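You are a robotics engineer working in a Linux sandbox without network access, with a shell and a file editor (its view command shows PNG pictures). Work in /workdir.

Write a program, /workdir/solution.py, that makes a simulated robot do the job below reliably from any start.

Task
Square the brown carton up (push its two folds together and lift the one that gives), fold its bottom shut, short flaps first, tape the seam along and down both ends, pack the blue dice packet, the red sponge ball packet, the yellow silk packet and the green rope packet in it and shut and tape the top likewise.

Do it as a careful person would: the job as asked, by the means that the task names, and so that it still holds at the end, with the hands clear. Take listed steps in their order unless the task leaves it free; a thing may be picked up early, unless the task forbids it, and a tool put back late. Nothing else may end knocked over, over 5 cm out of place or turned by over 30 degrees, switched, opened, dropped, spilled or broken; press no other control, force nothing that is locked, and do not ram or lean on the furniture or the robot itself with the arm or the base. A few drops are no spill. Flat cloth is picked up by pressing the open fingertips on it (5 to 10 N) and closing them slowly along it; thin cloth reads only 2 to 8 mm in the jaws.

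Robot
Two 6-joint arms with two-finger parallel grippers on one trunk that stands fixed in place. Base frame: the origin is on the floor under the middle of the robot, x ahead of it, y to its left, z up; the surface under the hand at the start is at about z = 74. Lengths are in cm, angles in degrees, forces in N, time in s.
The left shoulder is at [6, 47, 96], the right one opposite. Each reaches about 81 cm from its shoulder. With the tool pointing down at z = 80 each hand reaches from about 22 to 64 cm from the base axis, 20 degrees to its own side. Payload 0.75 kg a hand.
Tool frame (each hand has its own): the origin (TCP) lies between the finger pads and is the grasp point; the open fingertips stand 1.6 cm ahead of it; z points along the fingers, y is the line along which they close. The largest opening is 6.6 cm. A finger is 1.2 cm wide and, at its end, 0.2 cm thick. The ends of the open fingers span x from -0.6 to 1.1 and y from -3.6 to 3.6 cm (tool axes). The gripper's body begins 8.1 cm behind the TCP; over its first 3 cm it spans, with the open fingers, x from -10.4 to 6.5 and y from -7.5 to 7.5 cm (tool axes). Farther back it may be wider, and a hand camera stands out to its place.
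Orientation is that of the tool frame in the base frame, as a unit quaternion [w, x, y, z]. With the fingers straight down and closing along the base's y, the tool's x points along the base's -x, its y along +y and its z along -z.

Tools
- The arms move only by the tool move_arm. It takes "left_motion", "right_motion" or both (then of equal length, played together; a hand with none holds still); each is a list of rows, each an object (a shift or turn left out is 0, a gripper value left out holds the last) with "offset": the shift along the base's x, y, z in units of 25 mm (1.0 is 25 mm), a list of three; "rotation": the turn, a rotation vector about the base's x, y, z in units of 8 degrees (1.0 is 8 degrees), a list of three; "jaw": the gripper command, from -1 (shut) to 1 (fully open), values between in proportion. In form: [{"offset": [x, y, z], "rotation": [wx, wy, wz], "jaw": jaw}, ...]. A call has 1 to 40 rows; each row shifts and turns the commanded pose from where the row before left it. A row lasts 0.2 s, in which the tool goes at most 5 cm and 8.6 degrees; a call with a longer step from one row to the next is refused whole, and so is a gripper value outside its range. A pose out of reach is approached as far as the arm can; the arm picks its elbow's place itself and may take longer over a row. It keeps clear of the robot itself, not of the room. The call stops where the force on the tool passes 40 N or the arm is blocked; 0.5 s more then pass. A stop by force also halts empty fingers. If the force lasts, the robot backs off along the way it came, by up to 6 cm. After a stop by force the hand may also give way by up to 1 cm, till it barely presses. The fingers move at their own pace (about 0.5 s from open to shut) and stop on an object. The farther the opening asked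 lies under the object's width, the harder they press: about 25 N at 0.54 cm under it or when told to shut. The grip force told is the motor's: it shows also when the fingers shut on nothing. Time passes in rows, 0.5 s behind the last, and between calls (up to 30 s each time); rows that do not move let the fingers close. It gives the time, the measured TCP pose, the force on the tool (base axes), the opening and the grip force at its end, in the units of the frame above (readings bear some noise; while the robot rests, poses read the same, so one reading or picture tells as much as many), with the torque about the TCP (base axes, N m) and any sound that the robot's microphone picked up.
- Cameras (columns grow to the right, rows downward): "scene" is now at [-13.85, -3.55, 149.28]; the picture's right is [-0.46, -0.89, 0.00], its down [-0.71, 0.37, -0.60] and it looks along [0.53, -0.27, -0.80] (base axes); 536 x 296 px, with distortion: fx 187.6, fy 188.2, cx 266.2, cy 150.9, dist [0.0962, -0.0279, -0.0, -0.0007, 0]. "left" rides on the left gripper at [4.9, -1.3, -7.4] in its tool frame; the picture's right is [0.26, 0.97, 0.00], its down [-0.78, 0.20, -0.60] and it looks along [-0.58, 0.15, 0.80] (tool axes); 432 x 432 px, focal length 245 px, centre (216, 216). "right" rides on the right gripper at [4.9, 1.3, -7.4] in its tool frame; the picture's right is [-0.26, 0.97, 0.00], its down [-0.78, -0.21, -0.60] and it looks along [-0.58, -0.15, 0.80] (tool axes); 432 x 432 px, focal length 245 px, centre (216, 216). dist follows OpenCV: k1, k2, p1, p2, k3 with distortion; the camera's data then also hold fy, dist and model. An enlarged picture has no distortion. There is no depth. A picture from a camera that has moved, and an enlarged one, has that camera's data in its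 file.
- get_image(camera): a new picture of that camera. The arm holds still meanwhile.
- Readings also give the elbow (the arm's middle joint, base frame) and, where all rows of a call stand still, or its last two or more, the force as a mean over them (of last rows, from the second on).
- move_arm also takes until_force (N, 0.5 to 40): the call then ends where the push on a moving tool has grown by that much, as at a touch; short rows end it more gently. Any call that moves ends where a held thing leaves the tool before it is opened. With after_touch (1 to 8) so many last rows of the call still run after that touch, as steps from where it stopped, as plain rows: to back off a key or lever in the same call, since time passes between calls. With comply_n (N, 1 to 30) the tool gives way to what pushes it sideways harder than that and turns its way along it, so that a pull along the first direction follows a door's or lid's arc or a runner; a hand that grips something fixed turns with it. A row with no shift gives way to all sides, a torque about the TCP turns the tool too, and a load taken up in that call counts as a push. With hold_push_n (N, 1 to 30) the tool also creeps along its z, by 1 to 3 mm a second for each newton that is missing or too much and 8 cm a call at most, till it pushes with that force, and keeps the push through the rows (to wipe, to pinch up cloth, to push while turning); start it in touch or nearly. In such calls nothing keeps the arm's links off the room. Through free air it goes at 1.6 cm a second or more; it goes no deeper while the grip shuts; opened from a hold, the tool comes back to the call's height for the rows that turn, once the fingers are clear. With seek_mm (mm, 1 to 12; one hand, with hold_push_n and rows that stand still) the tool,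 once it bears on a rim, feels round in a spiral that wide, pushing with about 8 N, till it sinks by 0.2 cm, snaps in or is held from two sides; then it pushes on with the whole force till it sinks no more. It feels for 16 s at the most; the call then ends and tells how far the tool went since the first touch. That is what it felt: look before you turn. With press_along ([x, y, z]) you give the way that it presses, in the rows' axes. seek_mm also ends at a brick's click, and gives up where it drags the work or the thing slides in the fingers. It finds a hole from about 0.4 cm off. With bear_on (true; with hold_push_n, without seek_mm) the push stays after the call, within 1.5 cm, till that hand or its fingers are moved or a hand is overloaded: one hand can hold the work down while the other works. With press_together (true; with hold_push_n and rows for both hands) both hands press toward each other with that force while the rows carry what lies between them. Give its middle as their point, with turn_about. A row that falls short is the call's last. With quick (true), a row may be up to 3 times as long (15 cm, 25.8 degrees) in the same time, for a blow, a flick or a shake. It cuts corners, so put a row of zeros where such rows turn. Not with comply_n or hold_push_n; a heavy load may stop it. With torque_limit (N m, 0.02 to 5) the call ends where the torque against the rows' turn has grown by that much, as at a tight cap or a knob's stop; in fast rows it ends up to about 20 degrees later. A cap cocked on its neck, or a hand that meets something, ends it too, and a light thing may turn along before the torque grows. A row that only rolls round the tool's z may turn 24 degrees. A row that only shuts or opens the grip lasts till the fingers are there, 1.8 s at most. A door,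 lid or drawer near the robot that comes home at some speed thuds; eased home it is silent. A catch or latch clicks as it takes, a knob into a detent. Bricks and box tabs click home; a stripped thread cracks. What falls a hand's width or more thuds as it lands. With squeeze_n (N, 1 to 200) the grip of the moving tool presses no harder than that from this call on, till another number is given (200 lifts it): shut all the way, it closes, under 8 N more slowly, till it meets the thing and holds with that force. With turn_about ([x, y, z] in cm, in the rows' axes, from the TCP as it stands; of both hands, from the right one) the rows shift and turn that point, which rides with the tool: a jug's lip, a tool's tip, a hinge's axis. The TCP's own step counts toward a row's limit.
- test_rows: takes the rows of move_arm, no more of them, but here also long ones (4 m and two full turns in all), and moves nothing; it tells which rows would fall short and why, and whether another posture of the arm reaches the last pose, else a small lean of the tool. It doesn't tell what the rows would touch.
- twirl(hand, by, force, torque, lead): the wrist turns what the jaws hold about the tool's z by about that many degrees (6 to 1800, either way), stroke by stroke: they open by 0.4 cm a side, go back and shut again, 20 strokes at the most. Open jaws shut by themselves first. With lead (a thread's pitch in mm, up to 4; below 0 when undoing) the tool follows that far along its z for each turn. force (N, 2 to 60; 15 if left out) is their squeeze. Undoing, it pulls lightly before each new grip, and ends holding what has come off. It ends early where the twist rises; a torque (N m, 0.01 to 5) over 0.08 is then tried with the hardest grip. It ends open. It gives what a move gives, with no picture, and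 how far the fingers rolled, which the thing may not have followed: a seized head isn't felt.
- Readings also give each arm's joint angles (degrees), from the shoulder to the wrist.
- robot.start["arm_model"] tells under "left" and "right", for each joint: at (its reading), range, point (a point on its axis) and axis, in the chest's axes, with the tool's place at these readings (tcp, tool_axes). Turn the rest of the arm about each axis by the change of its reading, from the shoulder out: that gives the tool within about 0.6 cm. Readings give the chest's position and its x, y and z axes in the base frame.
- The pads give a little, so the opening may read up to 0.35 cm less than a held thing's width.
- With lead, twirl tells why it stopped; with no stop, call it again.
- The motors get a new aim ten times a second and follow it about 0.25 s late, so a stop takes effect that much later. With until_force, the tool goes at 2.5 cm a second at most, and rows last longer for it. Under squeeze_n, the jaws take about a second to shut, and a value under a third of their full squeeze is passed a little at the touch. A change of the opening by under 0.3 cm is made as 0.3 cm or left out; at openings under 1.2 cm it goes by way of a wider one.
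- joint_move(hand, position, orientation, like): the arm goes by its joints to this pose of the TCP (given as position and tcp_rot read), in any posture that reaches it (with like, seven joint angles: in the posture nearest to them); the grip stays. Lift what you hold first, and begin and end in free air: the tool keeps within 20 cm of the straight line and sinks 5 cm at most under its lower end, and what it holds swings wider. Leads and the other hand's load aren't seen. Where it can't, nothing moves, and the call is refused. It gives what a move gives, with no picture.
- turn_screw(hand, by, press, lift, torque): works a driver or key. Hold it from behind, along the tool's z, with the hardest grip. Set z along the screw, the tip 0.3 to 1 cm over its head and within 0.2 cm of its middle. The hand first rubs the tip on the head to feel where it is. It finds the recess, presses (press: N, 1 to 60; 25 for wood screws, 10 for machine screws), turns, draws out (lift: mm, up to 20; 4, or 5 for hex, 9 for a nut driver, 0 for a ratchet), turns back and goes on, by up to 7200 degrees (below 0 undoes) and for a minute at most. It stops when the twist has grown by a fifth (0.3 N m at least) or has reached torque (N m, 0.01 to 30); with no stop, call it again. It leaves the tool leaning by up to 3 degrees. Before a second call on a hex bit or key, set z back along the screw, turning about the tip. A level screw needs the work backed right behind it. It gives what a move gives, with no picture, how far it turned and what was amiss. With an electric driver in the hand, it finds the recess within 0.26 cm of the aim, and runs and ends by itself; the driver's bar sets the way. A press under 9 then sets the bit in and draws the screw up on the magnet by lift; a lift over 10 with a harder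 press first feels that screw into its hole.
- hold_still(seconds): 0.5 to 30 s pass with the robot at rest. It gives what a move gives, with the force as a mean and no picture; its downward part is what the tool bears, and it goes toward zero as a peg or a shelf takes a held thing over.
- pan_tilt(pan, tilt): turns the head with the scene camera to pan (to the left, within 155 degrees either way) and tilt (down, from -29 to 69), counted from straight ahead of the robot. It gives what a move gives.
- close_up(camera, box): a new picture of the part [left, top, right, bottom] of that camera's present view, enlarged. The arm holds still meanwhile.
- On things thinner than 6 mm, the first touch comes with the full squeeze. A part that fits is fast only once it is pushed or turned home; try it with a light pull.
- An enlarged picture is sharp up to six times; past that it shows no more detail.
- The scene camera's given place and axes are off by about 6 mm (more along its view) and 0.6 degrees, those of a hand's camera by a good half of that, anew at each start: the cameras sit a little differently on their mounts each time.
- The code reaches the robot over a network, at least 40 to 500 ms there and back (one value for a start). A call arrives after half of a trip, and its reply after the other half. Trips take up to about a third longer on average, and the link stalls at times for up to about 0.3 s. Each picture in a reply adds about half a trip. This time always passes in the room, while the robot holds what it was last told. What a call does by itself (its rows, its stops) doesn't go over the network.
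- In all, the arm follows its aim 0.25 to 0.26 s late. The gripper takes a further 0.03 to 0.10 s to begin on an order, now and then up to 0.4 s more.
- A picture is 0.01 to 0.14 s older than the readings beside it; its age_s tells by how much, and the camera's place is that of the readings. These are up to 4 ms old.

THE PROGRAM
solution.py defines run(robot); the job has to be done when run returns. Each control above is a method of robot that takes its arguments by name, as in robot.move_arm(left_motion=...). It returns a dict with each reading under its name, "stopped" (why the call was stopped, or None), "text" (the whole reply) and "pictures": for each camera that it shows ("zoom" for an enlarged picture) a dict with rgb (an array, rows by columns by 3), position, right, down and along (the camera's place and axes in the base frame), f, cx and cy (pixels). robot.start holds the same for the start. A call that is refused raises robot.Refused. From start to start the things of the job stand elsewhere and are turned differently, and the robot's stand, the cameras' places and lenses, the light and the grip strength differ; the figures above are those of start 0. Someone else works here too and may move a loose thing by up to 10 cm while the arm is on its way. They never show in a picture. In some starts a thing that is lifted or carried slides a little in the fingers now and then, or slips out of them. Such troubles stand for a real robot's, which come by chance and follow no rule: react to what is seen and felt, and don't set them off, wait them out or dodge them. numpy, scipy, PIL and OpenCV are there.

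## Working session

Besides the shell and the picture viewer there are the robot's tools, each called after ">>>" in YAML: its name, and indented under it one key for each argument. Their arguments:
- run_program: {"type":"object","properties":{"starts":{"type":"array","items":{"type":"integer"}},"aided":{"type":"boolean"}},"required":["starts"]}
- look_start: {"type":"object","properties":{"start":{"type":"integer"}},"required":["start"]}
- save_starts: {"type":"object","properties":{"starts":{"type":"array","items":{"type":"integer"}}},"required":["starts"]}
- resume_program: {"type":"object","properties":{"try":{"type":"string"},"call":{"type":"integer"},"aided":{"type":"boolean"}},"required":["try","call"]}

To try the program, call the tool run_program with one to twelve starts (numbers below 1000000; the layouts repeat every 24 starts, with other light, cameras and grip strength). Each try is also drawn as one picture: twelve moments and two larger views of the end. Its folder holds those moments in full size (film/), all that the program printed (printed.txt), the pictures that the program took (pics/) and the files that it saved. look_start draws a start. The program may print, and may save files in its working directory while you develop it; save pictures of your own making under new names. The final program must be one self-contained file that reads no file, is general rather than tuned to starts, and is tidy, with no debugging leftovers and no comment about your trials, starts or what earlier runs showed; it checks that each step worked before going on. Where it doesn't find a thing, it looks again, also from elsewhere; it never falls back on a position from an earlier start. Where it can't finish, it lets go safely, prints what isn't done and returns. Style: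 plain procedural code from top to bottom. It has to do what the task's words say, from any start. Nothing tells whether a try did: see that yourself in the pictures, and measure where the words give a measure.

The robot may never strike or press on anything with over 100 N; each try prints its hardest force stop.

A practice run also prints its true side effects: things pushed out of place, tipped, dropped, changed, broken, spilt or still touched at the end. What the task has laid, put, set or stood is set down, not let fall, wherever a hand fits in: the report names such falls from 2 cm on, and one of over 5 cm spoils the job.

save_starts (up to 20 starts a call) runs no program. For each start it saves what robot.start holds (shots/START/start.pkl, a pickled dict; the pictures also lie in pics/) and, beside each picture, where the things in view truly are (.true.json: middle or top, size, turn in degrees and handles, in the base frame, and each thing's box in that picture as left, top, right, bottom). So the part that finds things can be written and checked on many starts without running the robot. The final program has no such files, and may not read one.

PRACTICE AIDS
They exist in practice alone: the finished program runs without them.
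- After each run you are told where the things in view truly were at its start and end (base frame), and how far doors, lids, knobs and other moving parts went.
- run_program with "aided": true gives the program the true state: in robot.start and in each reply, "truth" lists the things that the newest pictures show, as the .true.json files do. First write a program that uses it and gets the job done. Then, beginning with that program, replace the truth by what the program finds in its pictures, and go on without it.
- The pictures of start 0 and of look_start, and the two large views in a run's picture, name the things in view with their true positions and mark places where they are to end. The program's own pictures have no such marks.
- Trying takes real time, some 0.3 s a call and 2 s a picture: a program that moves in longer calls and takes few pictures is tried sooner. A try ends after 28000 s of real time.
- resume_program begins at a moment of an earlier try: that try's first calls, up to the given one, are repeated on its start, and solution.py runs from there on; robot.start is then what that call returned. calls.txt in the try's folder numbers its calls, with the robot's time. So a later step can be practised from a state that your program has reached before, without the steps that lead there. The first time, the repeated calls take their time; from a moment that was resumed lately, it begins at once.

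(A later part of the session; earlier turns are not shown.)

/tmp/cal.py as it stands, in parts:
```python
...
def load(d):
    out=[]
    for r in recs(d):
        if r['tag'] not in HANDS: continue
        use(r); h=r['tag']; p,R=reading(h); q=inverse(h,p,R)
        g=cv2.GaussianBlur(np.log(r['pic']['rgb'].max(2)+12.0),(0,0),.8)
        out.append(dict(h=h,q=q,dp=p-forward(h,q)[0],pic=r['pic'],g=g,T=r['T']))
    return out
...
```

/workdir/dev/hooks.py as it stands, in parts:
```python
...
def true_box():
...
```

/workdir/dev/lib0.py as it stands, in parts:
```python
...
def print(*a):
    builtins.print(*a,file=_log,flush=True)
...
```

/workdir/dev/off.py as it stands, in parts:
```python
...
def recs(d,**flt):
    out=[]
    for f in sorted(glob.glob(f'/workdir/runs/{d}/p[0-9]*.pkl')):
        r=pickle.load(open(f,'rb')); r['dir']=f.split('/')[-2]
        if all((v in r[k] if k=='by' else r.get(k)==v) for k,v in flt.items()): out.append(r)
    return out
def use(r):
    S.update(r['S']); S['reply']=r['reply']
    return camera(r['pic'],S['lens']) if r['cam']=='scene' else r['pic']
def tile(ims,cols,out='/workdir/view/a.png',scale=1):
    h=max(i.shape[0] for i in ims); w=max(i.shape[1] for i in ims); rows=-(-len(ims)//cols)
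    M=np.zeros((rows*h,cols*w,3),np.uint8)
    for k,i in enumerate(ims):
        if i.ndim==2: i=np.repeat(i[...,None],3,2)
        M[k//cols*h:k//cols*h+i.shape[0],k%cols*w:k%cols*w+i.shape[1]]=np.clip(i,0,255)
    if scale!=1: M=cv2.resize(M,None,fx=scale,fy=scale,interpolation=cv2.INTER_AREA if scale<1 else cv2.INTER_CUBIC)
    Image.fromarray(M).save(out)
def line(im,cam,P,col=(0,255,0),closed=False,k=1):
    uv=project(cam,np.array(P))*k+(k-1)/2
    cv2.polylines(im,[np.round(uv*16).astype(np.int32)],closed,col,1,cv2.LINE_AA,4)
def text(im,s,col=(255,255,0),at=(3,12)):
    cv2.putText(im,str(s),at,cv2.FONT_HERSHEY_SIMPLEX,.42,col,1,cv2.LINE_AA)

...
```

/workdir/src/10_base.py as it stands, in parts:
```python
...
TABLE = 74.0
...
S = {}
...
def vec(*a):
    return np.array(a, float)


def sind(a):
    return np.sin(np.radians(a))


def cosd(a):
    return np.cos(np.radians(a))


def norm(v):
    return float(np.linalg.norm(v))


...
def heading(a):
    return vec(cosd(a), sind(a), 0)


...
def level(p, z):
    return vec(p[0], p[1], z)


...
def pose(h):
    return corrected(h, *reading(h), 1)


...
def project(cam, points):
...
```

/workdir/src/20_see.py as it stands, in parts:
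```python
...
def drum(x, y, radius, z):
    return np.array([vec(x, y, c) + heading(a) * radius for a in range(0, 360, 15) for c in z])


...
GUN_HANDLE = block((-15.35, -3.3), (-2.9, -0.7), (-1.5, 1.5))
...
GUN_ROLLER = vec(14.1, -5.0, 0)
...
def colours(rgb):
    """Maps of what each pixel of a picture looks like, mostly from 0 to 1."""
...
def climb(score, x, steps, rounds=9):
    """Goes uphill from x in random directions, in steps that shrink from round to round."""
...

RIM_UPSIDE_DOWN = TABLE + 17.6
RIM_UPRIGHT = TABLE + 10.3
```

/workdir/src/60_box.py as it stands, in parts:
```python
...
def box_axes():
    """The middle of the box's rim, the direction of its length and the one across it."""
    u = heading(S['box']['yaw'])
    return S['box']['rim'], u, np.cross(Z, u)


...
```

View /workdir/view/a.png

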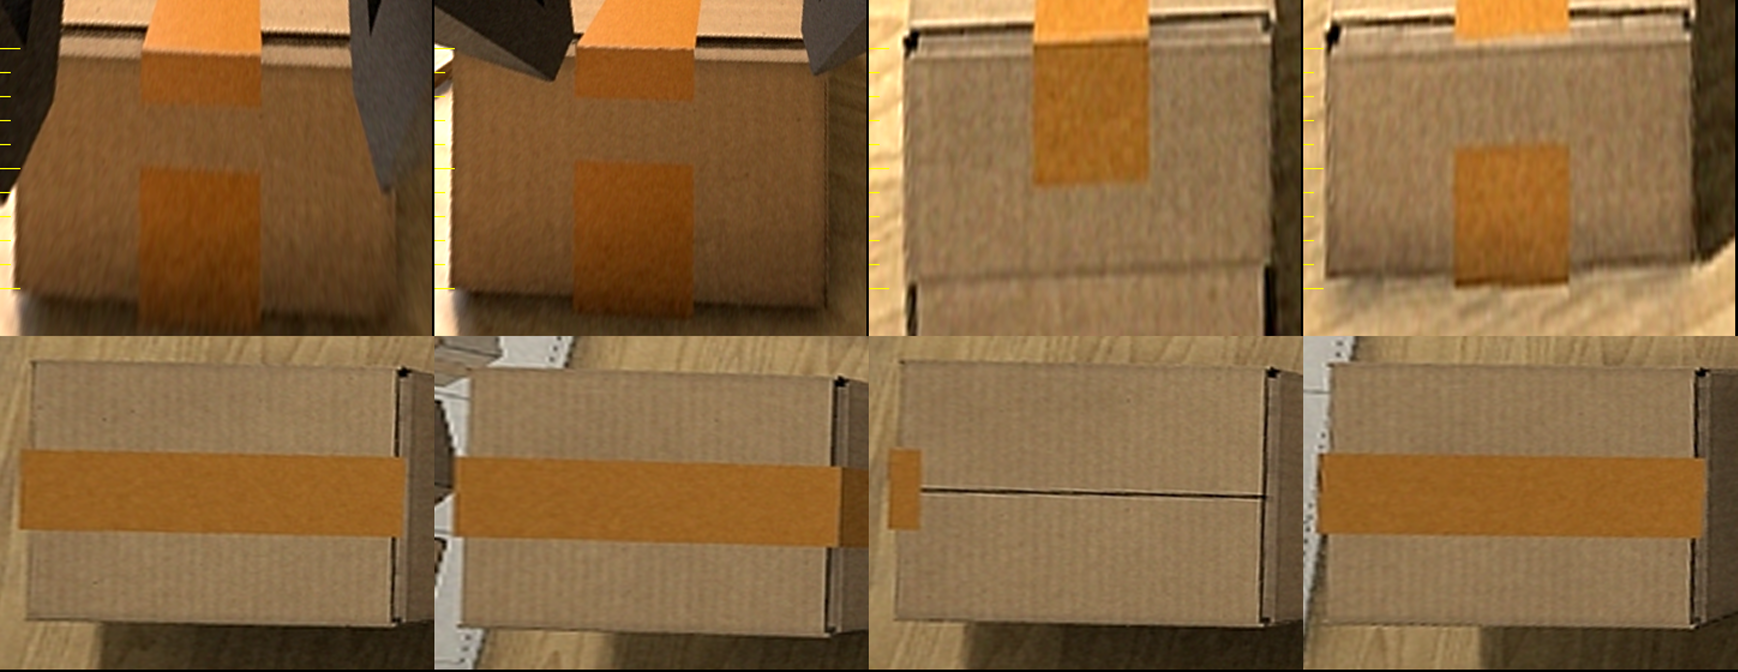

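```bash
cd /workdir && python3 - <<'E'
import sys,json; sys.path.insert(0,'dev')
from off import *
R=[r for r in recs('094*') if r['n'] in (988,998,1002)]
ims=[]
for r in R:
    cam=use(r); k=2; im=cv2.resize(cam['rgb'],None,fx=k,fy=k,interpolation=cv2.INTER_CUBIC)
    p,Rr=pose('right'); ro,G=S['grip']; f=lambda s: p+(ro+(s-GUN_ROLLER)@G.T)@Rr.T
    for z in (-2.4,2.4):
        line(im,cam,f(drum(3.5,.75,5.5,(z,))),closed=True,k=k); line(im,cam,f(drum(14.1,-5,1.25,(z,))),closed=True,k=k)
    H=f(GUN_HANDLE)
    for a,b in ((0,1),(1,3),(3,2),(2,0),(4,5),(5,7),(7,6),(6,4),(0,4),(1,5),(2,6),(3,7)): line(im,cam,H[[a,b]],(0,255,255),k=k)
    rim,u,w=box_axes(); line(im,cam,[rim-u*11.4,rim+u*11.4],(255,255,0),k=k); line(im,cam,[rim+u*a*11.4+w*b*7.8 for a,b in((1,1),(1,-1),(-1,-1),(-1,1))],(255,255,0),True,k=k)
    print(cam['rgb'].shape); ims.append(im[:,im.shape[1]//4:im.shape[1]*3//4])
tile(ims,3)
E
```

```text
(294, 536, 3)
(294, 536, 3)
(294, 536, 3)
```

View /workdir/view/a.png

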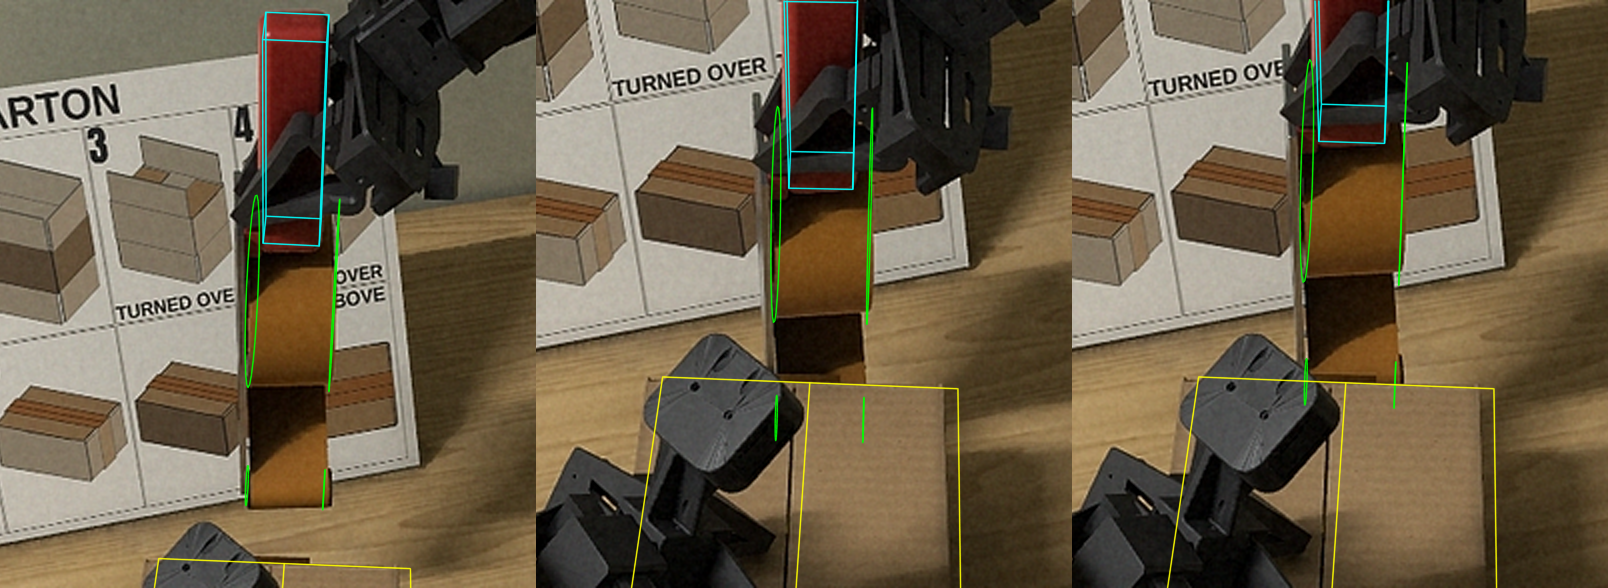

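```bash
cd /workdir && python3 - <<'E'
import sys,json; sys.path.insert(0,'dev')
from off import *
import collections
allr=[]
for d in sorted(os.listdir('runs')):
    if not d[:3].isdigit() or int(d[:3])<55: continue
    R=[r for r in recs(d) if '_see_truth' in r['by']]
    if R: print(d,[(r['n'],r['stage']) for r in R])
    allr+=R
E
cat src/30_calibrate.py src/80_pack.py src/90_run.py
```

```text
062_start9 [(136, 'square'), (157, 'stand')]
063_start9 [(153, 'stand'), (171, 'drag0'), (189, 'drag0'), (207, 'drag0'), (234, 'short'), (254, 'turn1'), (274, 'turn1'), (294, 'turn1')]
064_start9 [(234, 'short')]
065_start9 [(151, 'stand'), (163, 'drag0'), (175, 'drag0'), (194, 'drag0'), (222, 'short'), (241, 'turn1')]
066_start21 [(131, 'square'), (146, 'stand'), (165, 'drag0'), (184, 'drag0'), (203, 'drag0'), (222, 'drag0'), (241, 'drag0'), (261, 'short'), (280, 'turn1'), (299, 'turn1'), (318, 'turn1'), (337, 'turn1'), (356, 'turn1')]
066_start4 [(199, 'square'), (214, 'stand'), (233, 'drag0'), (252, 'drag0'), (271, 'drag0'), (290, 'drag0'), (309, 'drag0'), (329, 'short'), (348, 'turn1'), (367, 'turn1'), (386, 'turn1'), (405, 'turn1'), (424, 'turn1')]
066_start7 [(97, 'square'), (112, 'stand'), (131, 'drag0'), (150, 'drag0'), (169, 'drag0'), (188, 'drag0'), (207, 'drag0'), (224, 'short'), (243, 'turn1'), (262, 'turn1'), (281, 'turn1'), (300, 'turn1'), (319, 'turn1')]
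067_start7 [(127, 'square')]
068_start7 [(132, 'square')]
069_start21 [(132, 'square'), (147, 'stand'), (166, 'drag0'), (185, 'drag0'), (204, 'drag0'), (223, 'drag0'), (242, 'drag0'), (262, 'short'), (281, 'turn1'), (300, 'turn1'), (319, 'turn1'), (338, 'turn1'), (357, 'turn1')]
070_start4 [(203, 'square'), (218, 'stand'), (238, 'short'), (257, 'turn1')]
076_start21 [(161, 'square')]
077_start21 [(173, 'square')]
078_start4 [(285, 'tuck')]
079_start4 [(415, 'back')]
080_start4 [(287, 'tuck'), (307, 'tuck'), (352, 'tape'), (455, 'back')]
081_start4 [(479, 'flip'), (498, 'flare'), (516, 'topack')]
082_start4 [(494, 'flip'), (513, 'flare'), (531, 'topack')]
083_start4 [(712, 'pack')]
084_start4 [(762, 'pack'), (782, 'drag1'), (808, 'short2'), (817, 'turn2'), (826, 'turn2'), (835, 'turn2'), (844, 'turn2'), (853, 'turn2')]
085_start4 [(828, 'turn2'), (863, 'tuck2')]
086_start4 [(917, 'tape2'), (1020, 'back2')]
087_start4 [(917, 'tape2')]
093_start4 [(925, 'tape')]
094_start4 [(925, 'tape')]


# ---------------------------------------------------------------- calibration

# The last 4 cm of an open finger in tool axes: four corners at its end and four farther up.
FINGER = np.vstack([block((-0.14, 0.85), (3.28, 3.47), (1.6,)), block((-1.63, 1.63), (3.71, 5.25), (-2.4,))])
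FINGERS = np.vstack([FINGER, FINGER * vec(1, -1, 1)])

# Postures that show the fingers to the scene camera: x, y, z, heading, tilt and roll.
POSTURES = {
    'left': [(36, 20, 90, -90, 20, 0), (42, 20, 90, -60, 55, 90), (48, 20, 90, -120, 55, 180),
             (48, 20, 86, -120, 20, 0), (30, 20, 90, -90, 40, -90), (30, -10, 90, -120, 55, -90),
             (30, -10, 90, -90, 55, 0), (42, -10, 90, -90, 55, 0)],
    'right': [(30, -45, 90, 150, 20, 180), (42, -45, 90, 60, 55, 135), (30, -45, 90, 90, 20, 0),
              (30, -15, 90, 150, 20, 45), (30, -5, 90, 90, 55, 90), (30, -5, 86, 90, 40, 0),
              (48, -15, 86, 120, 20, 0), (48, -5, 90, 90, 55, -45)]}

# The usual size of six joint offsets for each arm, and of the camera's shift and turn.
USUAL_ERRORS = np.r_[[1.3, 0.9, 0.9, 3, 1.7, 2.5] * 2, [0.45] * 3, [0.4] * 3]


def sight(h):
    """A close picture of an open hand, with the readings that go with it."""
    p, R = reading(h)
    q = inverse(h, p, R)
    cam = look_at(p + R[:, 2], 10)
    light = cv2.GaussianBlur(cam['rgb'].max(2) + 12.0, (0, 0), 0.8)
    return {'hand': h, 'joints': q, 'rest': p - forward(h, q)[0], 'cam': cam, 'light': light}


def seen_at(view, errors, points):
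    """Where points of the tool would show in a sight, given all the errors."""
    first = 6 * HANDS.index(view['hand'])
    p, R = forward(view['hand'], view['joints'] + errors[first:first + 6])
    return project(camera(view['cam'], errors[12:]), p + view['rest'] + points @ R.T)


def finger_outline(view, errors):
    """Points of the tool along the outline of its fingertips, and the outward direction at each."""
    points, normals = [], []
    for finger in np.split(FINGERS, 2):
        uv = seen_at(view, errors, finger)
        hull = cv2.convexHull(uv.astype(np.float32), returnPoints=False).ravel()
        for a, b in zip(hull, np.roll(hull, -1)):
            d = uv[b] - uv[a]
            if min(a, b) < 4 and norm(d) > 2:
                out = unit([d[1], -d[0]])
                n = max(2, int(norm(d) / 3))
                points += [finger[a] + (finger[b] - finger[a]) * (k + 0.5) / n for k in range(n)]
                normals += [out * np.sign(out @ (uv[a] - uv.mean(0)))] * n
    return np.array(points), np.array(normals)


def fingers_roughly(view, errors, reach):
    """Slides the outline over the picture till it is dark inside and light outside."""
    points, normals = finger_outline(view, errors)
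    steps = np.arange(-reach, reach + 1, 2.0)
    shifts = np.stack(np.meshgrid(steps, steps), -1).reshape(-1, 1, 2)
    uv = seen_at(view, errors, points) + shifts
    contrast = np.log(sample(view['light'], uv + 2.5 * normals) / sample(view['light'], uv - 2 * normals))
    shift = shifts[np.clip(contrast, -0.3, 0.4).mean(1).argmax(), 0]
    points = np.array([points.mean(0)] * 2)
    return points, np.eye(2), seen_at(view, errors, points) + shift


def fingers_exactly(view, errors, reach):
    """The step from dark to light that lies next to each point of the outline."""
    points, normals = finger_outline(view, errors)
    uv = seen_at(view, errors, points)
    k = np.arange(-reach, reach + 0.1, 0.25)[:, None, None]
    rise = sample(view['light'], uv + (k + 1) * normals) - sample(view['light'], uv + (k - 1) * normals)
    rise *= np.exp(-(k[..., 0] / reach) ** 2 / 2) / sample(view['light'], uv - 3 * normals)
    best = rise.argmax(0)
    clear = (rise.max(0) > 0.15) & (best > 0) & (best < len(k) - 1)
    return points[clear], normals[clear], (uv + k[best, 0] * normals)[clear]


def fit_errors(views):
    """The joint offsets and camera error that explain the sights, and the usual miss in pixels."""
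    errors = np.zeros(18)
    for measure, reach in ((fingers_roughly, 50), (fingers_roughly, 16), (fingers_exactly, 5),
                           (fingers_exactly, 3), (fingers_exactly, 2.5)):
        found = [measure(view, errors, reach) for view in views]

        def misses(x):
            return np.concatenate([((seen_at(view, x, points) - uv) * normals).sum(1)
                                   for view, (points, normals, uv) in zip(views, found)])

        def cost(x):
            e = misses(x)
            return np.r_[0.3 * e / (1 + (e / 2) ** 2) ** 0.25, x / USUAL_ERRORS]

        errors = least_squares(cost, errors, loss='soft_l1', max_nfev=25).x
    return errors, np.median(np.abs(misses(errors)))


def calibrate():
    """Finds how far the arms' readings and the scene camera are off, from pictures of the fingers."""
    views = []
    for moved in (vec(0, 0, 0), vec(3, -3, 2)):
        for h in HANDS:
            for x, y, z, a, tilt, roll in POSTURES[h]:
                place, R = vec(x, y, z) + moved, tilted(heading(a), tilt, roll)
                travel(**{h: (place + Z * 4, R, 6.6)})
                move(**{h: (place, R)}, still=2)
                views.append(sight(h))
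            park(h)
        errors, miss = fit_errors(views)
        if miss < 0.6:
            break
    S.update(offsets={'left': errors[:6], 'right': errors[6:12]}, lens=errors[12:])


# ---------------------------------------------------------------- packing

# The corner of the box that each packet goes to, along and across it. The two low ones share an end.
CORNERS = {'yellow': (1, 1), 'blue': (1, -1), 'red': (-1, 1), 'green': (-1, -1)}
BOX_FLOOR = TABLE + 0.75


def handover_place():
    """The spot beside the tray where the left hand sets packets down for the right one, and their heading there."""
    def cost(p):
        yaw = bearing(p - shoulder('left'))
        faults = [1.5 - clearance(S['tray'], p, yaw, (5.5, 4)), S['edge'] + 7 - p[0],
                  strain('left', p, tilted(heading(yaw), 30)) / 3, strain('right', p, tilted(heading(yaw), 8)) + 1]
        return np.maximum(faults, 0).sum() - 0.05 * p[1]

    p = min((vec(x, y, TABLE + 2.5) for x in range(30, 46) for y in range(-22, 1)), key=cost)
    return level(p, TABLE), bearing(p - shoulder('left'))


def grip_height(name):
    """How far above a packet's middle the jaws take it."""
    height = PACKETS[name][2]
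    return max(height - 0.9, 2.1) - height / 2


def floor_at(place):
    return TRAY_FLOOR if clearance([place], *S['tray place'], (10.5, 13.5)) < 0 else TABLE


def packet_near(h, name, place, yaw):
    """A packet as a hand's camera sees it near a place, or None."""
    cam = hand_view(h)
    place, yaw, _ = match(cam, packet_model(name), place, 4, yaw + np.arange(-30, 31, 6), 0.2)
    place, yaw, score = match(cam, packet_model(name), place, 1, yaw + np.arange(-5, 5.1, 1), 0.1)
    return (place, yaw) if score > 0.45 else None


def holds(h, name):
    return abs(gap(h) - PACKETS[name][1]) < 0.9


def pick(h, name, found, grip):
    """Looks at a packet from close by, takes it in the pose that grip gives and lifts it. True if it is held."""
    def back(k, aside=0.0):
        p, R = grip(*found)
        return p - R[:, 2] * k + R[:, 0] * aside, R, min(6.6, PACKETS[name][1] + 1.9)

    travel(**{h: [(level(back(8)[0], 97),) + back(8)[1:], back(8, 2.5)]}, still=1)
    seen = packet_near(h, name, *found)
    if seen is None or norm(seen[0] - found[0]) > 2.5:
        return False
    found = seen
    follow(**{h: [back(k) for k in (6.5, 5.5, 4.5)]}, gain=0.8, step=1.2, still=1)
    seen = packet_near(h, name, *found)
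    if seen is None or abs((seen[0] - found[0]) @ back(0)[1][:, 1]) > 0.8 or norm(seen[0] - found[0]) > 1.8:
        return False
    follow(**{h: [back(k) for k in (3, 1.2, 0)]}, gain=0.8, step=1.2, still=1, lagging=True)
    DBG('down', at=found[0], half=14)
    jaws(h, 0, 4)
    if not holds(h, name):
        jaws(h, 6.6)
    shift(**{h: Z * 3}, step=1)
    shift(**{h: Z * 7}, step=2)
    return holds(h, name)


def set_down(h, name, goal, height):
    """Lowers a held packet from a height onto its place and lets go."""
    follow(**{h: [raised(goal, z) for z in (height, height - 1.5, 3, 1.5)]}, gain=0.8, step=1.2, still=1)
    shift(**{h: Z * (goal[0] - pose(h)[0])[2]}, step=0.4, until_force=14)
    DBG('set', at=goal[0], half=20)
    jaws(h, PACKETS[name][1] + 1.1)
    shift(**{h: -goal[1][:, 2] * 4}, step=1)


def fetch(name, found):
    """Brings a packet to the handover spot with the left hand."""
    spot, spot_yaw = S['handover']

    def taking(option, place, yaw):
        tilt, twist, lean, back = option
        yaw = wrap(yaw, 180, bearing(place - shoulder('left')))
        side = np.sign(wrap(bearing(place - shoulder('left')) - yaw))
        d = heading(yaw + side * twist)
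        return place + Z * grip_height(name) - heading(yaw) * back, rot(d, side * lean) @ tilted(d, tilt)

    def leaving(option):
        height = PACKETS[name][2] / 2 + grip_height(name)
        return spot + Z * height - heading(spot_yaw) * option[3], tilted(heading(spot_yaw), option[0])

    options = [(tilt, 0, 0, 0) for tilt in range(20, 41, 4)] + [(40 + 6 * k, 15 * k, 12 * k, 2 * min(1, 2 * k)) for k in np.linspace(0.1, 1, 10)]
    option = easiest('left', options, lambda o: [taking(o, *found), leaving(o)])
    DBG('fetch', option)
    held = pick('left', name, found, lambda *packet: taking(option, *packet))
    if held:
        travel(left=raised(leaving(option), 9), step=3, turn=6)
        if holds('left', name):
            set_down('left', name, leaving(option), 7)
    park('left')
    return held


def put_in(name, found):
    """Takes a packet with the right hand and sets it down in its corner of the box."""
    rim, u, w = box_axes()
    (along, across), (length, width, height) = CORNERS[name], PACKETS[name]
    goal = (level(rim + u * along * 3.8 + w * across * 3, BOX_FLOOR + height / 2 + grip_height(name) + 0.6),
            rot(u, across * 14) @ tilted(-along * u, -8))

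    def taking(turn, place, yaw):
        d = heading(wrap(yaw, 180, turn))
        return place + Z * grip_height(name) + d * (6.15 - length / 2), tilted(d, -8)

    turn = easiest('right', (found[1], found[1] + 180), lambda t: [taking(t, *found)])
    if pick('right', name, found, lambda *packet: taking(turn, *packet)):
        shift(right=Z * (99 - aim('right')[0][2]), step=2)
        travel(right=raised(goal, 21), step=3, turn=6)
        if holds('right', name):
            set_down('right', name, goal, 11)
            shift(right=Z * 16, step=2)
            S['packed'].add(name)
    park('right')


def room_by_box(p, R):
    """How far a hand's body stays clear of the open box and its flaps."""
    body = p + block((-10.4, -2, 6.5), (-7.5, 0, 7.5), (-8.1, -11)) @ R.T
    low = np.vstack([body[body[:, 2] < RIM_UPRIGHT + 8.5], p + R @ vec(0, 5, 0), p - R @ vec(0, 5, 0)])
    return clearance(low, S['box']['rim'], S['box']['yaw'], (11.5, 12))


def look_for_packet(name, place):
    """Finds a packet near a place, or else anywhere on the table."""
    found = find_packet(name, place, 11, floor_at(place)) or insist(
        f'the {name} packet', find_packet, name, vec(44, -5, 0), (26, 38), TABLE)
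    if floor_at(found[0]) != floor_at(place):
        found = find_packet(name, found[0], 3, floor_at(found[0])) or found
    return found


def pack():
    for name in sorted(PACKETS, key=lambda n: norm(S['packets'][n][0] - shoulder('left'))):
        place = S['packets'][name][0]
        for _ in range(8):
            if name in S['packed']:
                break
            place, yaw = look_for_packet(name, place)
            straight = place, tilted(heading(yaw), 0)
            if floor_at(place) == TABLE and strain('right', *straight) < -0.3 and room_by_box(*straight) > -1:
                put_in(name, (place, yaw))
            elif fetch(name, (place, yaw)):
                place = S['handover'][0]
        if name not in S['packed']:
            raise Trouble(f'I cannot get the {name} packet into the box')


# ---------------------------------------------------------------- the job

def begin(robot):
    S.update(robot=robot, reply=robot.start, lens=np.zeros(6), offsets={h: np.zeros(6) for h in HANDS}, busy=set(),
             crept=set())
    S['aim'] = {h: reading(h) for h in HANDS}
    park(*HANDS)
    call('pan_tilt', pan=-15, tilt=48)
    S['scene'] = call('get_image', camera='scene')['pictures']['scene']
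```

```bash
cd /workdir && python3 - <<'E'
import sys,json; sys.path.insert(0,'dev')
from off import *
sel=[('062_start9',136),('065_start9',151),('066_start21',261),('066_start7',243),('080_start4',352),('082_start4',513),('084_start4',782),('077_start21',173)]
ims=[]
for d,n in sel:
    r=pickle.load(open(f'runs/{d}/p{n:04d}.pkl','rb')); cam=use(r); m=colours(cam['rgb']); c=slice(110,430)
    ims+=[cam['rgb'][:,c],((m['card']+1)*85)[:,c]]
tile(ims,6)
E
```

```text
(no output)
```

View /workdir/view/a.png

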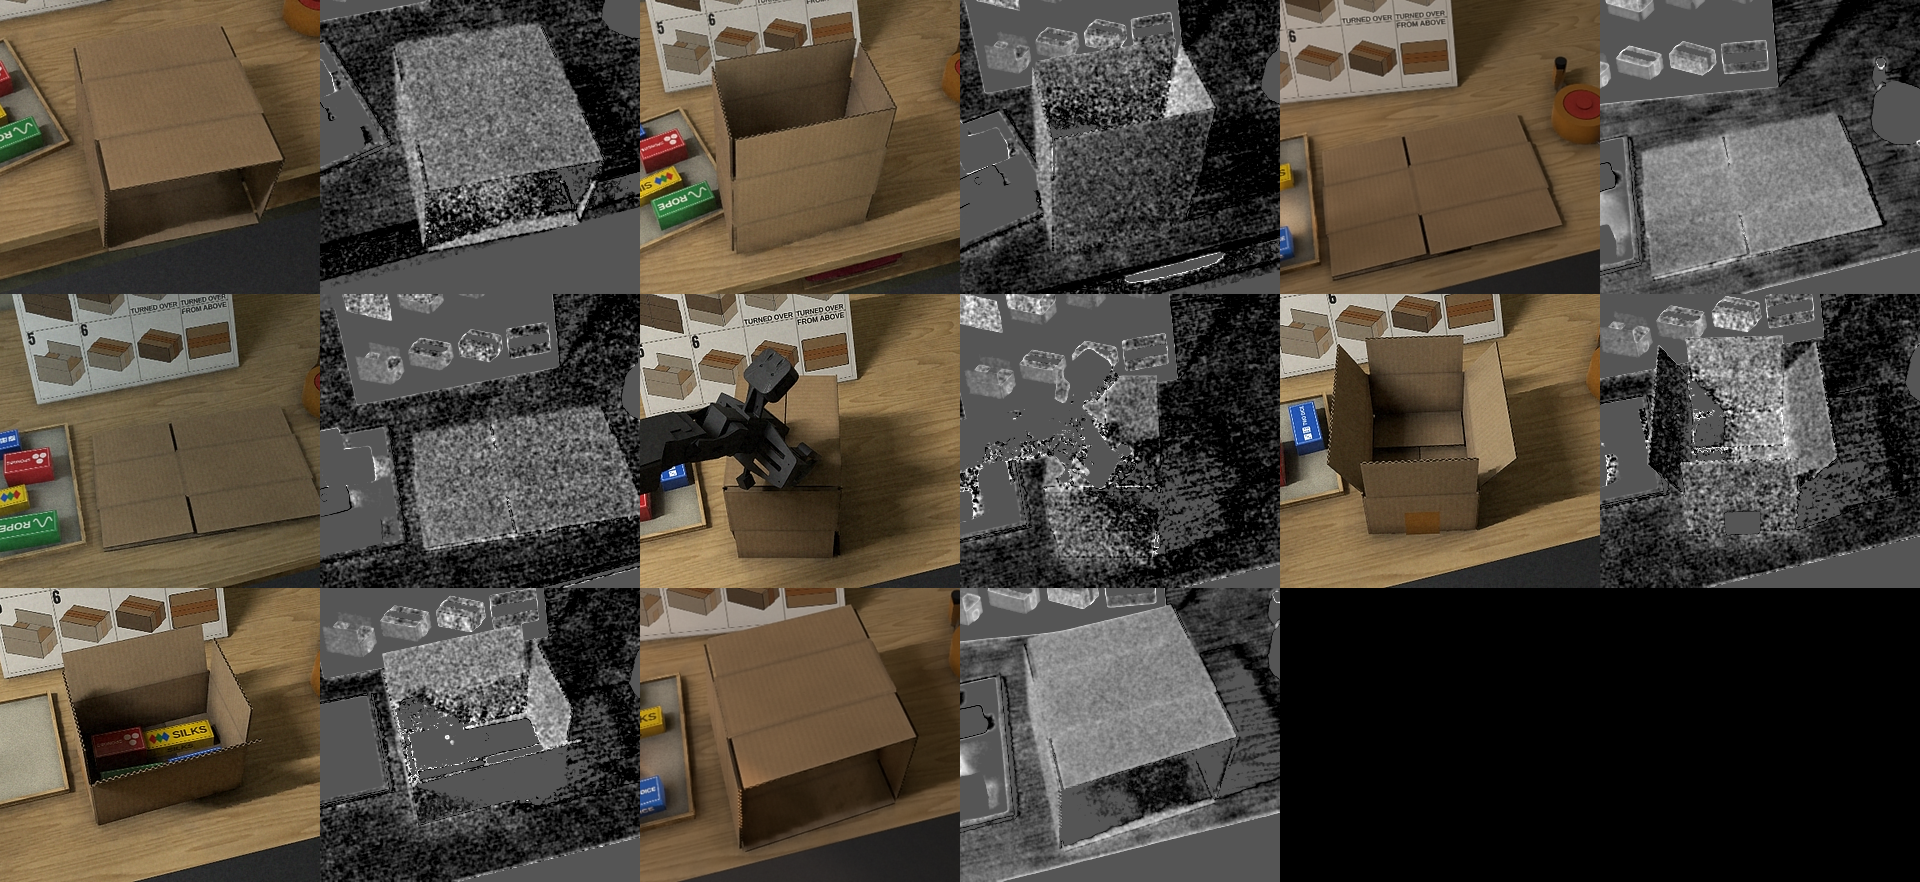

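```bash
cd /workdir && python3 - <<'E'
s=open('src/20_see.py').read()
s=s.replace("""

RIM_UPSIDE_DOWN = TABLE + 17.6
RIM_UPRIGHT = TABLE + 10.3
""","")
open('src/20_see.py','w').write(s.rstrip('\n')+'\n')
open('src/25_seebox.py','w').write('''

# ---------------------------------------------------------------- finding the box

# The box is known by the middle of its rim, the heading of its length, the skew of its short walls and
# how far its four upper flaps are folded in: far short, near short, left long, right long.
RIM_UPSIDE_DOWN = TABLE + 17.6
RIM_UPRIGHT = TABLE + 10.3
SLANTS = 16


def line_maps(rgb):
    """For each slant of a line in the picture, how plainly an edge of that slant runs through each pixel."""
    maps = colours(rgb)
    layers = np.dstack([maps['light'], 2 * maps['r'], 2 * maps['b']])
    y, x = np.mgrid[-10:11, -10:11]
    steps = []
    for a in np.arange(SLANTS) * 180 / SLANTS:
        along, across = x * cosd(a) + y * sind(a), y * cosd(a) - x * sind(a)
        kernel = across * np.exp(-(along / 4.5) ** 2 / 2 - (across / 0.9) ** 2 / 2)
        steps.append(np.linalg.norm(cv2.filter2D(layers, -1, kernel / np.abs(kernel).sum()), axis=2))
    steps = np.array(steps)
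    plain = steps ** 2 / (steps ** 2 + (3 * np.median(steps)) ** 2)
    clear = 1 - cv2.dilate(cv2.medianBlur(maps['robot'], 5), np.ones((7, 7)))
    return (plain - 0.6 * ndimage.gaussian_filter(plain, (0, 7, 7)) - 0.1) * clear


def panels(box):
    """The middles and the two half sides of the four walls and the four upper flaps."""
    u, w = heading(box['yaw']), heading(box['yaw'] + 90)
    rim, up, depth = box['rim'], Z, box['rim'][2] - TABLE
    if box['lying']:
        rim, up, w, depth = level(rim - w * 5.05, TABLE + 0.2 + 7.65 * cosd(box['skew'])), -w, Z, 17.5
    v = w * cosd(box['skew']) + u * sind(box['skew'])
    out = u * cosd(box['skew']) - w * sind(box['skew'])
    hinges = rim + np.array([u * 11.2, u * -11.2, v * 7.65, v * -7.65])
    halves = np.array([v * 7.65] * 2 + [u * 11.2] * 2)
    flaps = 3.7 * (np.outer(cosd(box['flaps']), up) - sind(box['flaps'])[:, None] * [out, -out, w, -w])
    return (np.vstack([hinges - up * depth / 2, hinges + flaps - np.outer((0.35, 0.35, 0, 0), up)]),
            np.vstack([halves, halves * 0.975]), np.vstack([[up * depth / 2] * 4, flaps]))


def box_edges(cam, box):
    """Points along the edges of the box that a camera sees, their slant in the picture and their weight."""
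    middles, a, b = panels(box)
    t = np.linspace(-0.9, 0.9, 10)[:, None, None]
    points = np.array([middles + a + b * t, middles - a + b * t, middles + b + a * t, middles - b + a * t])
    steps = np.diff(project(cam, points[:, [0, -1]]), axis=1) / 9
    weights = np.ones((4, 10, 8)) * np.linalg.norm(steps, axis=-1)
    weights[:2, :, :4] *= 0.5
    weights[2, :, :4] *= np.minimum(1, 0.1 + np.abs(box['flaps']) / 45)
    weights[3, :, 4:] = 0
    slants = np.round(np.arctan2(steps[..., 1], steps[..., 0]) * SLANTS / np.pi).astype(int) % SLANTS
    rays, normals = points.reshape(-1, 3) - cam['place'], np.cross(a, b)
    reach = ((middles - cam['place']) * normals).sum(1) / (rays @ normals.T + 1e-9)
    hidden = reach < 0.997
    for side in (a, b):
        hidden &= np.abs(reach * (rays @ side.T) - ((middles - cam['place']) * side).sum(1)) < (side ** 2).sum(1)
    shown = ~hidden.any(1) & (weights.ravel() > 0)
    return points.reshape(-1, 3)[shown], np.repeat(slants, 10, axis=1).ravel()[shown], weights.ravel()[shown]


def fit_box(cam, expected, reach, turn, skews):
    """The box that explains a picture best within a reach and a turn of the expected one, and how well."""
    sharp = line_maps(cam['rgb'])
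    soft = ndimage.gaussian_filter(sharp, (0, 1.6, 1.6))
    scale = cam['f'] / norm(expected['rim'] - cam['place']) * 100
    loose = vec(9, 9, 30, 20, 45, 45, 25, 25)

    def changed(x):
        return dict(expected, rim=expected['rim'] + level(x, 0), yaw=expected['yaw'] + x[2],
                    skew=expected['skew'] + x[3], flaps=expected['flaps'] + x[4:])

    def score(x, lines=sharp):
        points, slants, weights = box_edges(cam, changed(x))
        uv = project(cam, points)
        fit = ndimage.map_coordinates(lines, [slants, uv[:, 1], uv[:, 0]], order=1) @ weights
        return fit / scale - 0.02 * norm(x / loose) ** 2

    shifts = np.array([(x, y, 0) for x in np.arange(-reach, reach + 0.1, 0.6) for y in np.arange(-reach, reach + 0.1, 0.5)])
    rough = []
    for yaw in np.arange(-turn, turn + 1, 3):
        for skew in skews:
            x = vec(0, 0, yaw, skew - expected['skew'], 0, 0, 0, 0)
            points, slants, weights = box_edges(cam, changed(x))
            uv = np.clip(np.round(project(cam, points + shifts[:, None])).astype(int), 0, np.array(soft.shape[:0:-1]) - 1)
            x[:2] = shifts[(soft[slants, uv[..., 1], uv[..., 0]] @ weights).argmax(), :2]
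            rough.append(x)
    fits = []
    for x in sorted(rough, key=lambda x: -score(x, soft))[:3]:
        for k in range(4, 8):
            angles = np.arange(-60, 121, 4) - expected['flaps'][k - 4]
            x = max((np.r_[x[:k], a, x[k + 1:]] for a in angles), key=lambda x: score(x, soft))
        fits.append(climb(lambda x: score(x, soft), x, vec(0.5, 0.5, 2, 3, 4, 4, 4, 4), 2))
    x, fit = climb(score, max(fits, key=lambda f: f[1])[0], vec(0.25, 0.25, 1, 1.5, 3, 3, 3, 3), 5)
    return changed(x), fit
''')
open('dev/t2.py','w').write('''
import sys,time; sys.path.insert(0,'dev')
from off import *
exec(open('dev/hooks.py').read().split('def true_box')[1].split('def _see_truth')[0].join(['def true_box','']))
D={}
def tb(r): D['T']=r['T']; D['seen']=r['seen']; return true_box()
def draw(cam,box,s=''):
    im=cam['rgb'].copy(); P,_,W=box_edges(cam,box)
    for q in project(cam,P): cv2.circle(im,tuple(np.round(q*16).astype(int)),14,(0,255,0),-1,cv2.LINE_AA,4)
    im=im[:,100:440].copy(); text(im,s); return im
if __name__=='__main__':
    sel=[('062_start9',136),('065_start9',151),('065_start9',194),('065_start9',222),('065_start9',241),('070_start4',203),('070_start4',218),('070_start4',238),('070_start4',257),('080_start4',287),('080_start4',352),('080_start4',455),('082_start4',494),('082_start4',513),('082_start4',531),('084_start4',762),('084_start4',808),('085_start4',828),('085_start4',863),('086_start4',917),('086_start4',1020),('077_start21',173),('076_start21',161),('067_start7',127)]
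    ims=[]
    for d,n in sel:
        r=pickle.load(open(f'runs/{d}/p{n:04d}.pkl','rb')); cam=use(r); b=dict(S['box']); b.setdefault('skew',0); b.setdefault('lying',False); t=tb(r)
        if r['stage'].startswith(('tape','back')): b['flaps']=np.full(4,90.)
        if r['stage'].startswith(('tuck',)): b['flaps']=vec(85,85,*b['flaps'][2:])
        t0=time.time(); loose=r['stage'] in('square','stand','drag0')
        f,sc=fit_box(cam,b,4,12,np.arange(-20,21,5) if loose else [0])
        print(d,n,r['stage'],f"{time.time()-t0:.1f}s sc {sc:.2f}",(f['rim']-t['rim'])[:2],f"yaw {f['yaw']-t['yaw']:.1f} skew {f['skew']:.0f}/{t['skew']:.0f}",f['flaps'].round(),t['flaps'].round())
        ims.append(draw(cam,f,f'{d} {n}'))
    tile(ims,6)
''')
E
python3 dev/t2.py
```

```text
062_start9 136 square 1.6s sc 0.79 [0.11 0.2 ] yaw 0.2 skew 3/1 [-2. -1.  5. 16.] [0. 0. 0. 0.]
065_start9 151 stand 1.5s sc 0.65 [ 1.21 -0.22] yaw -4.3 skew -0/5 [-5.  3. -3. -4.] [-0.  0.  0.  0.]
065_start9 194 drag0 1.5s sc 0.82 [0.06 0.2 ] yaw -0.4 skew 1/3 [-6.  2. -9. -5.] [-0.  0.  0.  1.]
065_start9 222 short 1.2s sc 0.69 [ 0.82 -0.18] yaw 0.2 skew 3/2 [ 62.  71.  -1. -12.] [61. 71.  1. -1.]
065_start9 241 turn1 1.2s sc 0.85 [-0.23  0.07] yaw 0.3 skew 3/3 [59. 54. -3.  1.] [61. 70.  1. -1.]
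070_start4 203 square 1.5s sc 0.82 [ 0.85 -0.01] yaw 0.8 skew -2/0 [ 0. -2.  8.  8.] [0. 0. 0. 0.]
070_start4 218 stand 1.4s sc 1.01 [0.28 0.6 ] yaw 0.4 skew 4/4 [-1.  1. -7.  4.] [0. 0. 1. 0.]
070_start4 238 short 1.2s sc 0.88 [0.47 0.35] yaw 0.5 skew 3/3 [59. 49. -6.  2.] [58. 65.  0. -2.]
070_start4 257 turn1 1.2s sc 0.84 [0.85 0.39] yaw 0.8 skew 2/3 [57. 47. -2.  0.] [57. 51.  0. -0.]
080_start4 287 tuck 1.2s sc 0.99 [0.6  0.61] yaw 0.4 skew 3/3 [96. 93.  3. -2.] [98. 98.  0. -1.]
080_start4 352 tape 1.2s sc 0.53 [0.4  0.58] yaw 0.5 skew -1/-0 [90. 68. 87. 89.] [101.  98.  89.  91.]
080_start4 455 back 1.2s sc 0.65 [0.47 0.5 ] yaw 0.9 skew -1/-0 [75. 65. 88. 91.] [98. 98. 90. 91.]
082_start4 494 flip 1.2s sc 0.92 [0.41 0.68] yaw 1.0 skew 1/0 [-6.  1. -0. -3.] [ 0. -0.  0.  1.]
082_start4 513 flare 1.2s sc 0.97 [0.58 0.59] yaw 0.3 skew -0/0 [ -5.  -1. -28. -37.] [  0.  -0. -35. -35.]
082_start4 531 topack 1.2s sc 1.04 [0.88 0.46] yaw 0.5 skew 1/0 [ -1.  -1. -31. -37.] [  0.  -0. -27. -32.]
084_start4 762 pack 1.2s sc 1.02 [0.84 0.48] yaw 0.1 skew 0/1 [ -1.  -1. -38. -38.] [  0.  -0. -27. -34.]
084_start4 808 short2 1.2s sc 1.03 [0.56 0.42] yaw 1.4 skew 1/0 [ 56.  60. -36. -36.] [ 56.  65. -27. -32.]
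085_start4 828 turn2 1.2s sc 0.95 [0.56 0.57] yaw 1.0 skew 0/0 [ 55.  55. -27. -29.] [ 56.  62. -27. -27.]
085_start4 863 tuck2 1.2s sc 1.01 [0.32 0.71] yaw 0.8 skew 1/0 [ 85.  74. -26. -30.] [ 89.  81. -27. -27.]
086_start4 917 tape2 1.2s sc 0.60 [0.47 0.38] yaw 2.3 skew -0/-0 [83. 81. 88. 88.] [92. 92. 90. 90.]
086_start4 1020 back2 1.2s sc 0.79 [0.58 0.49] yaw 1.1 skew -0/-0 [ 44. 105.  88.  88.] [90. 90. 90. 90.]
077_start21 173 square 1.5s sc 1.04 [-6.82 -1.36] yaw -0.3 skew 9/0 [-3.  2.  6.  6.] [0. 0. 0. 0.]
076_start21 161 square 1.5s sc 1.04 [-6.84 -1.15] yaw 0.5 skew 8/0 [-3. -1.  7.  7.] [0. 0. 0. 0.]
067_start7 127 square 1.5s sc 0.29 [0.68 9.76] yaw -0.5 skew 6/87 [ 44.   6.  11. -12.] [0. 0. 0. 0.]
```

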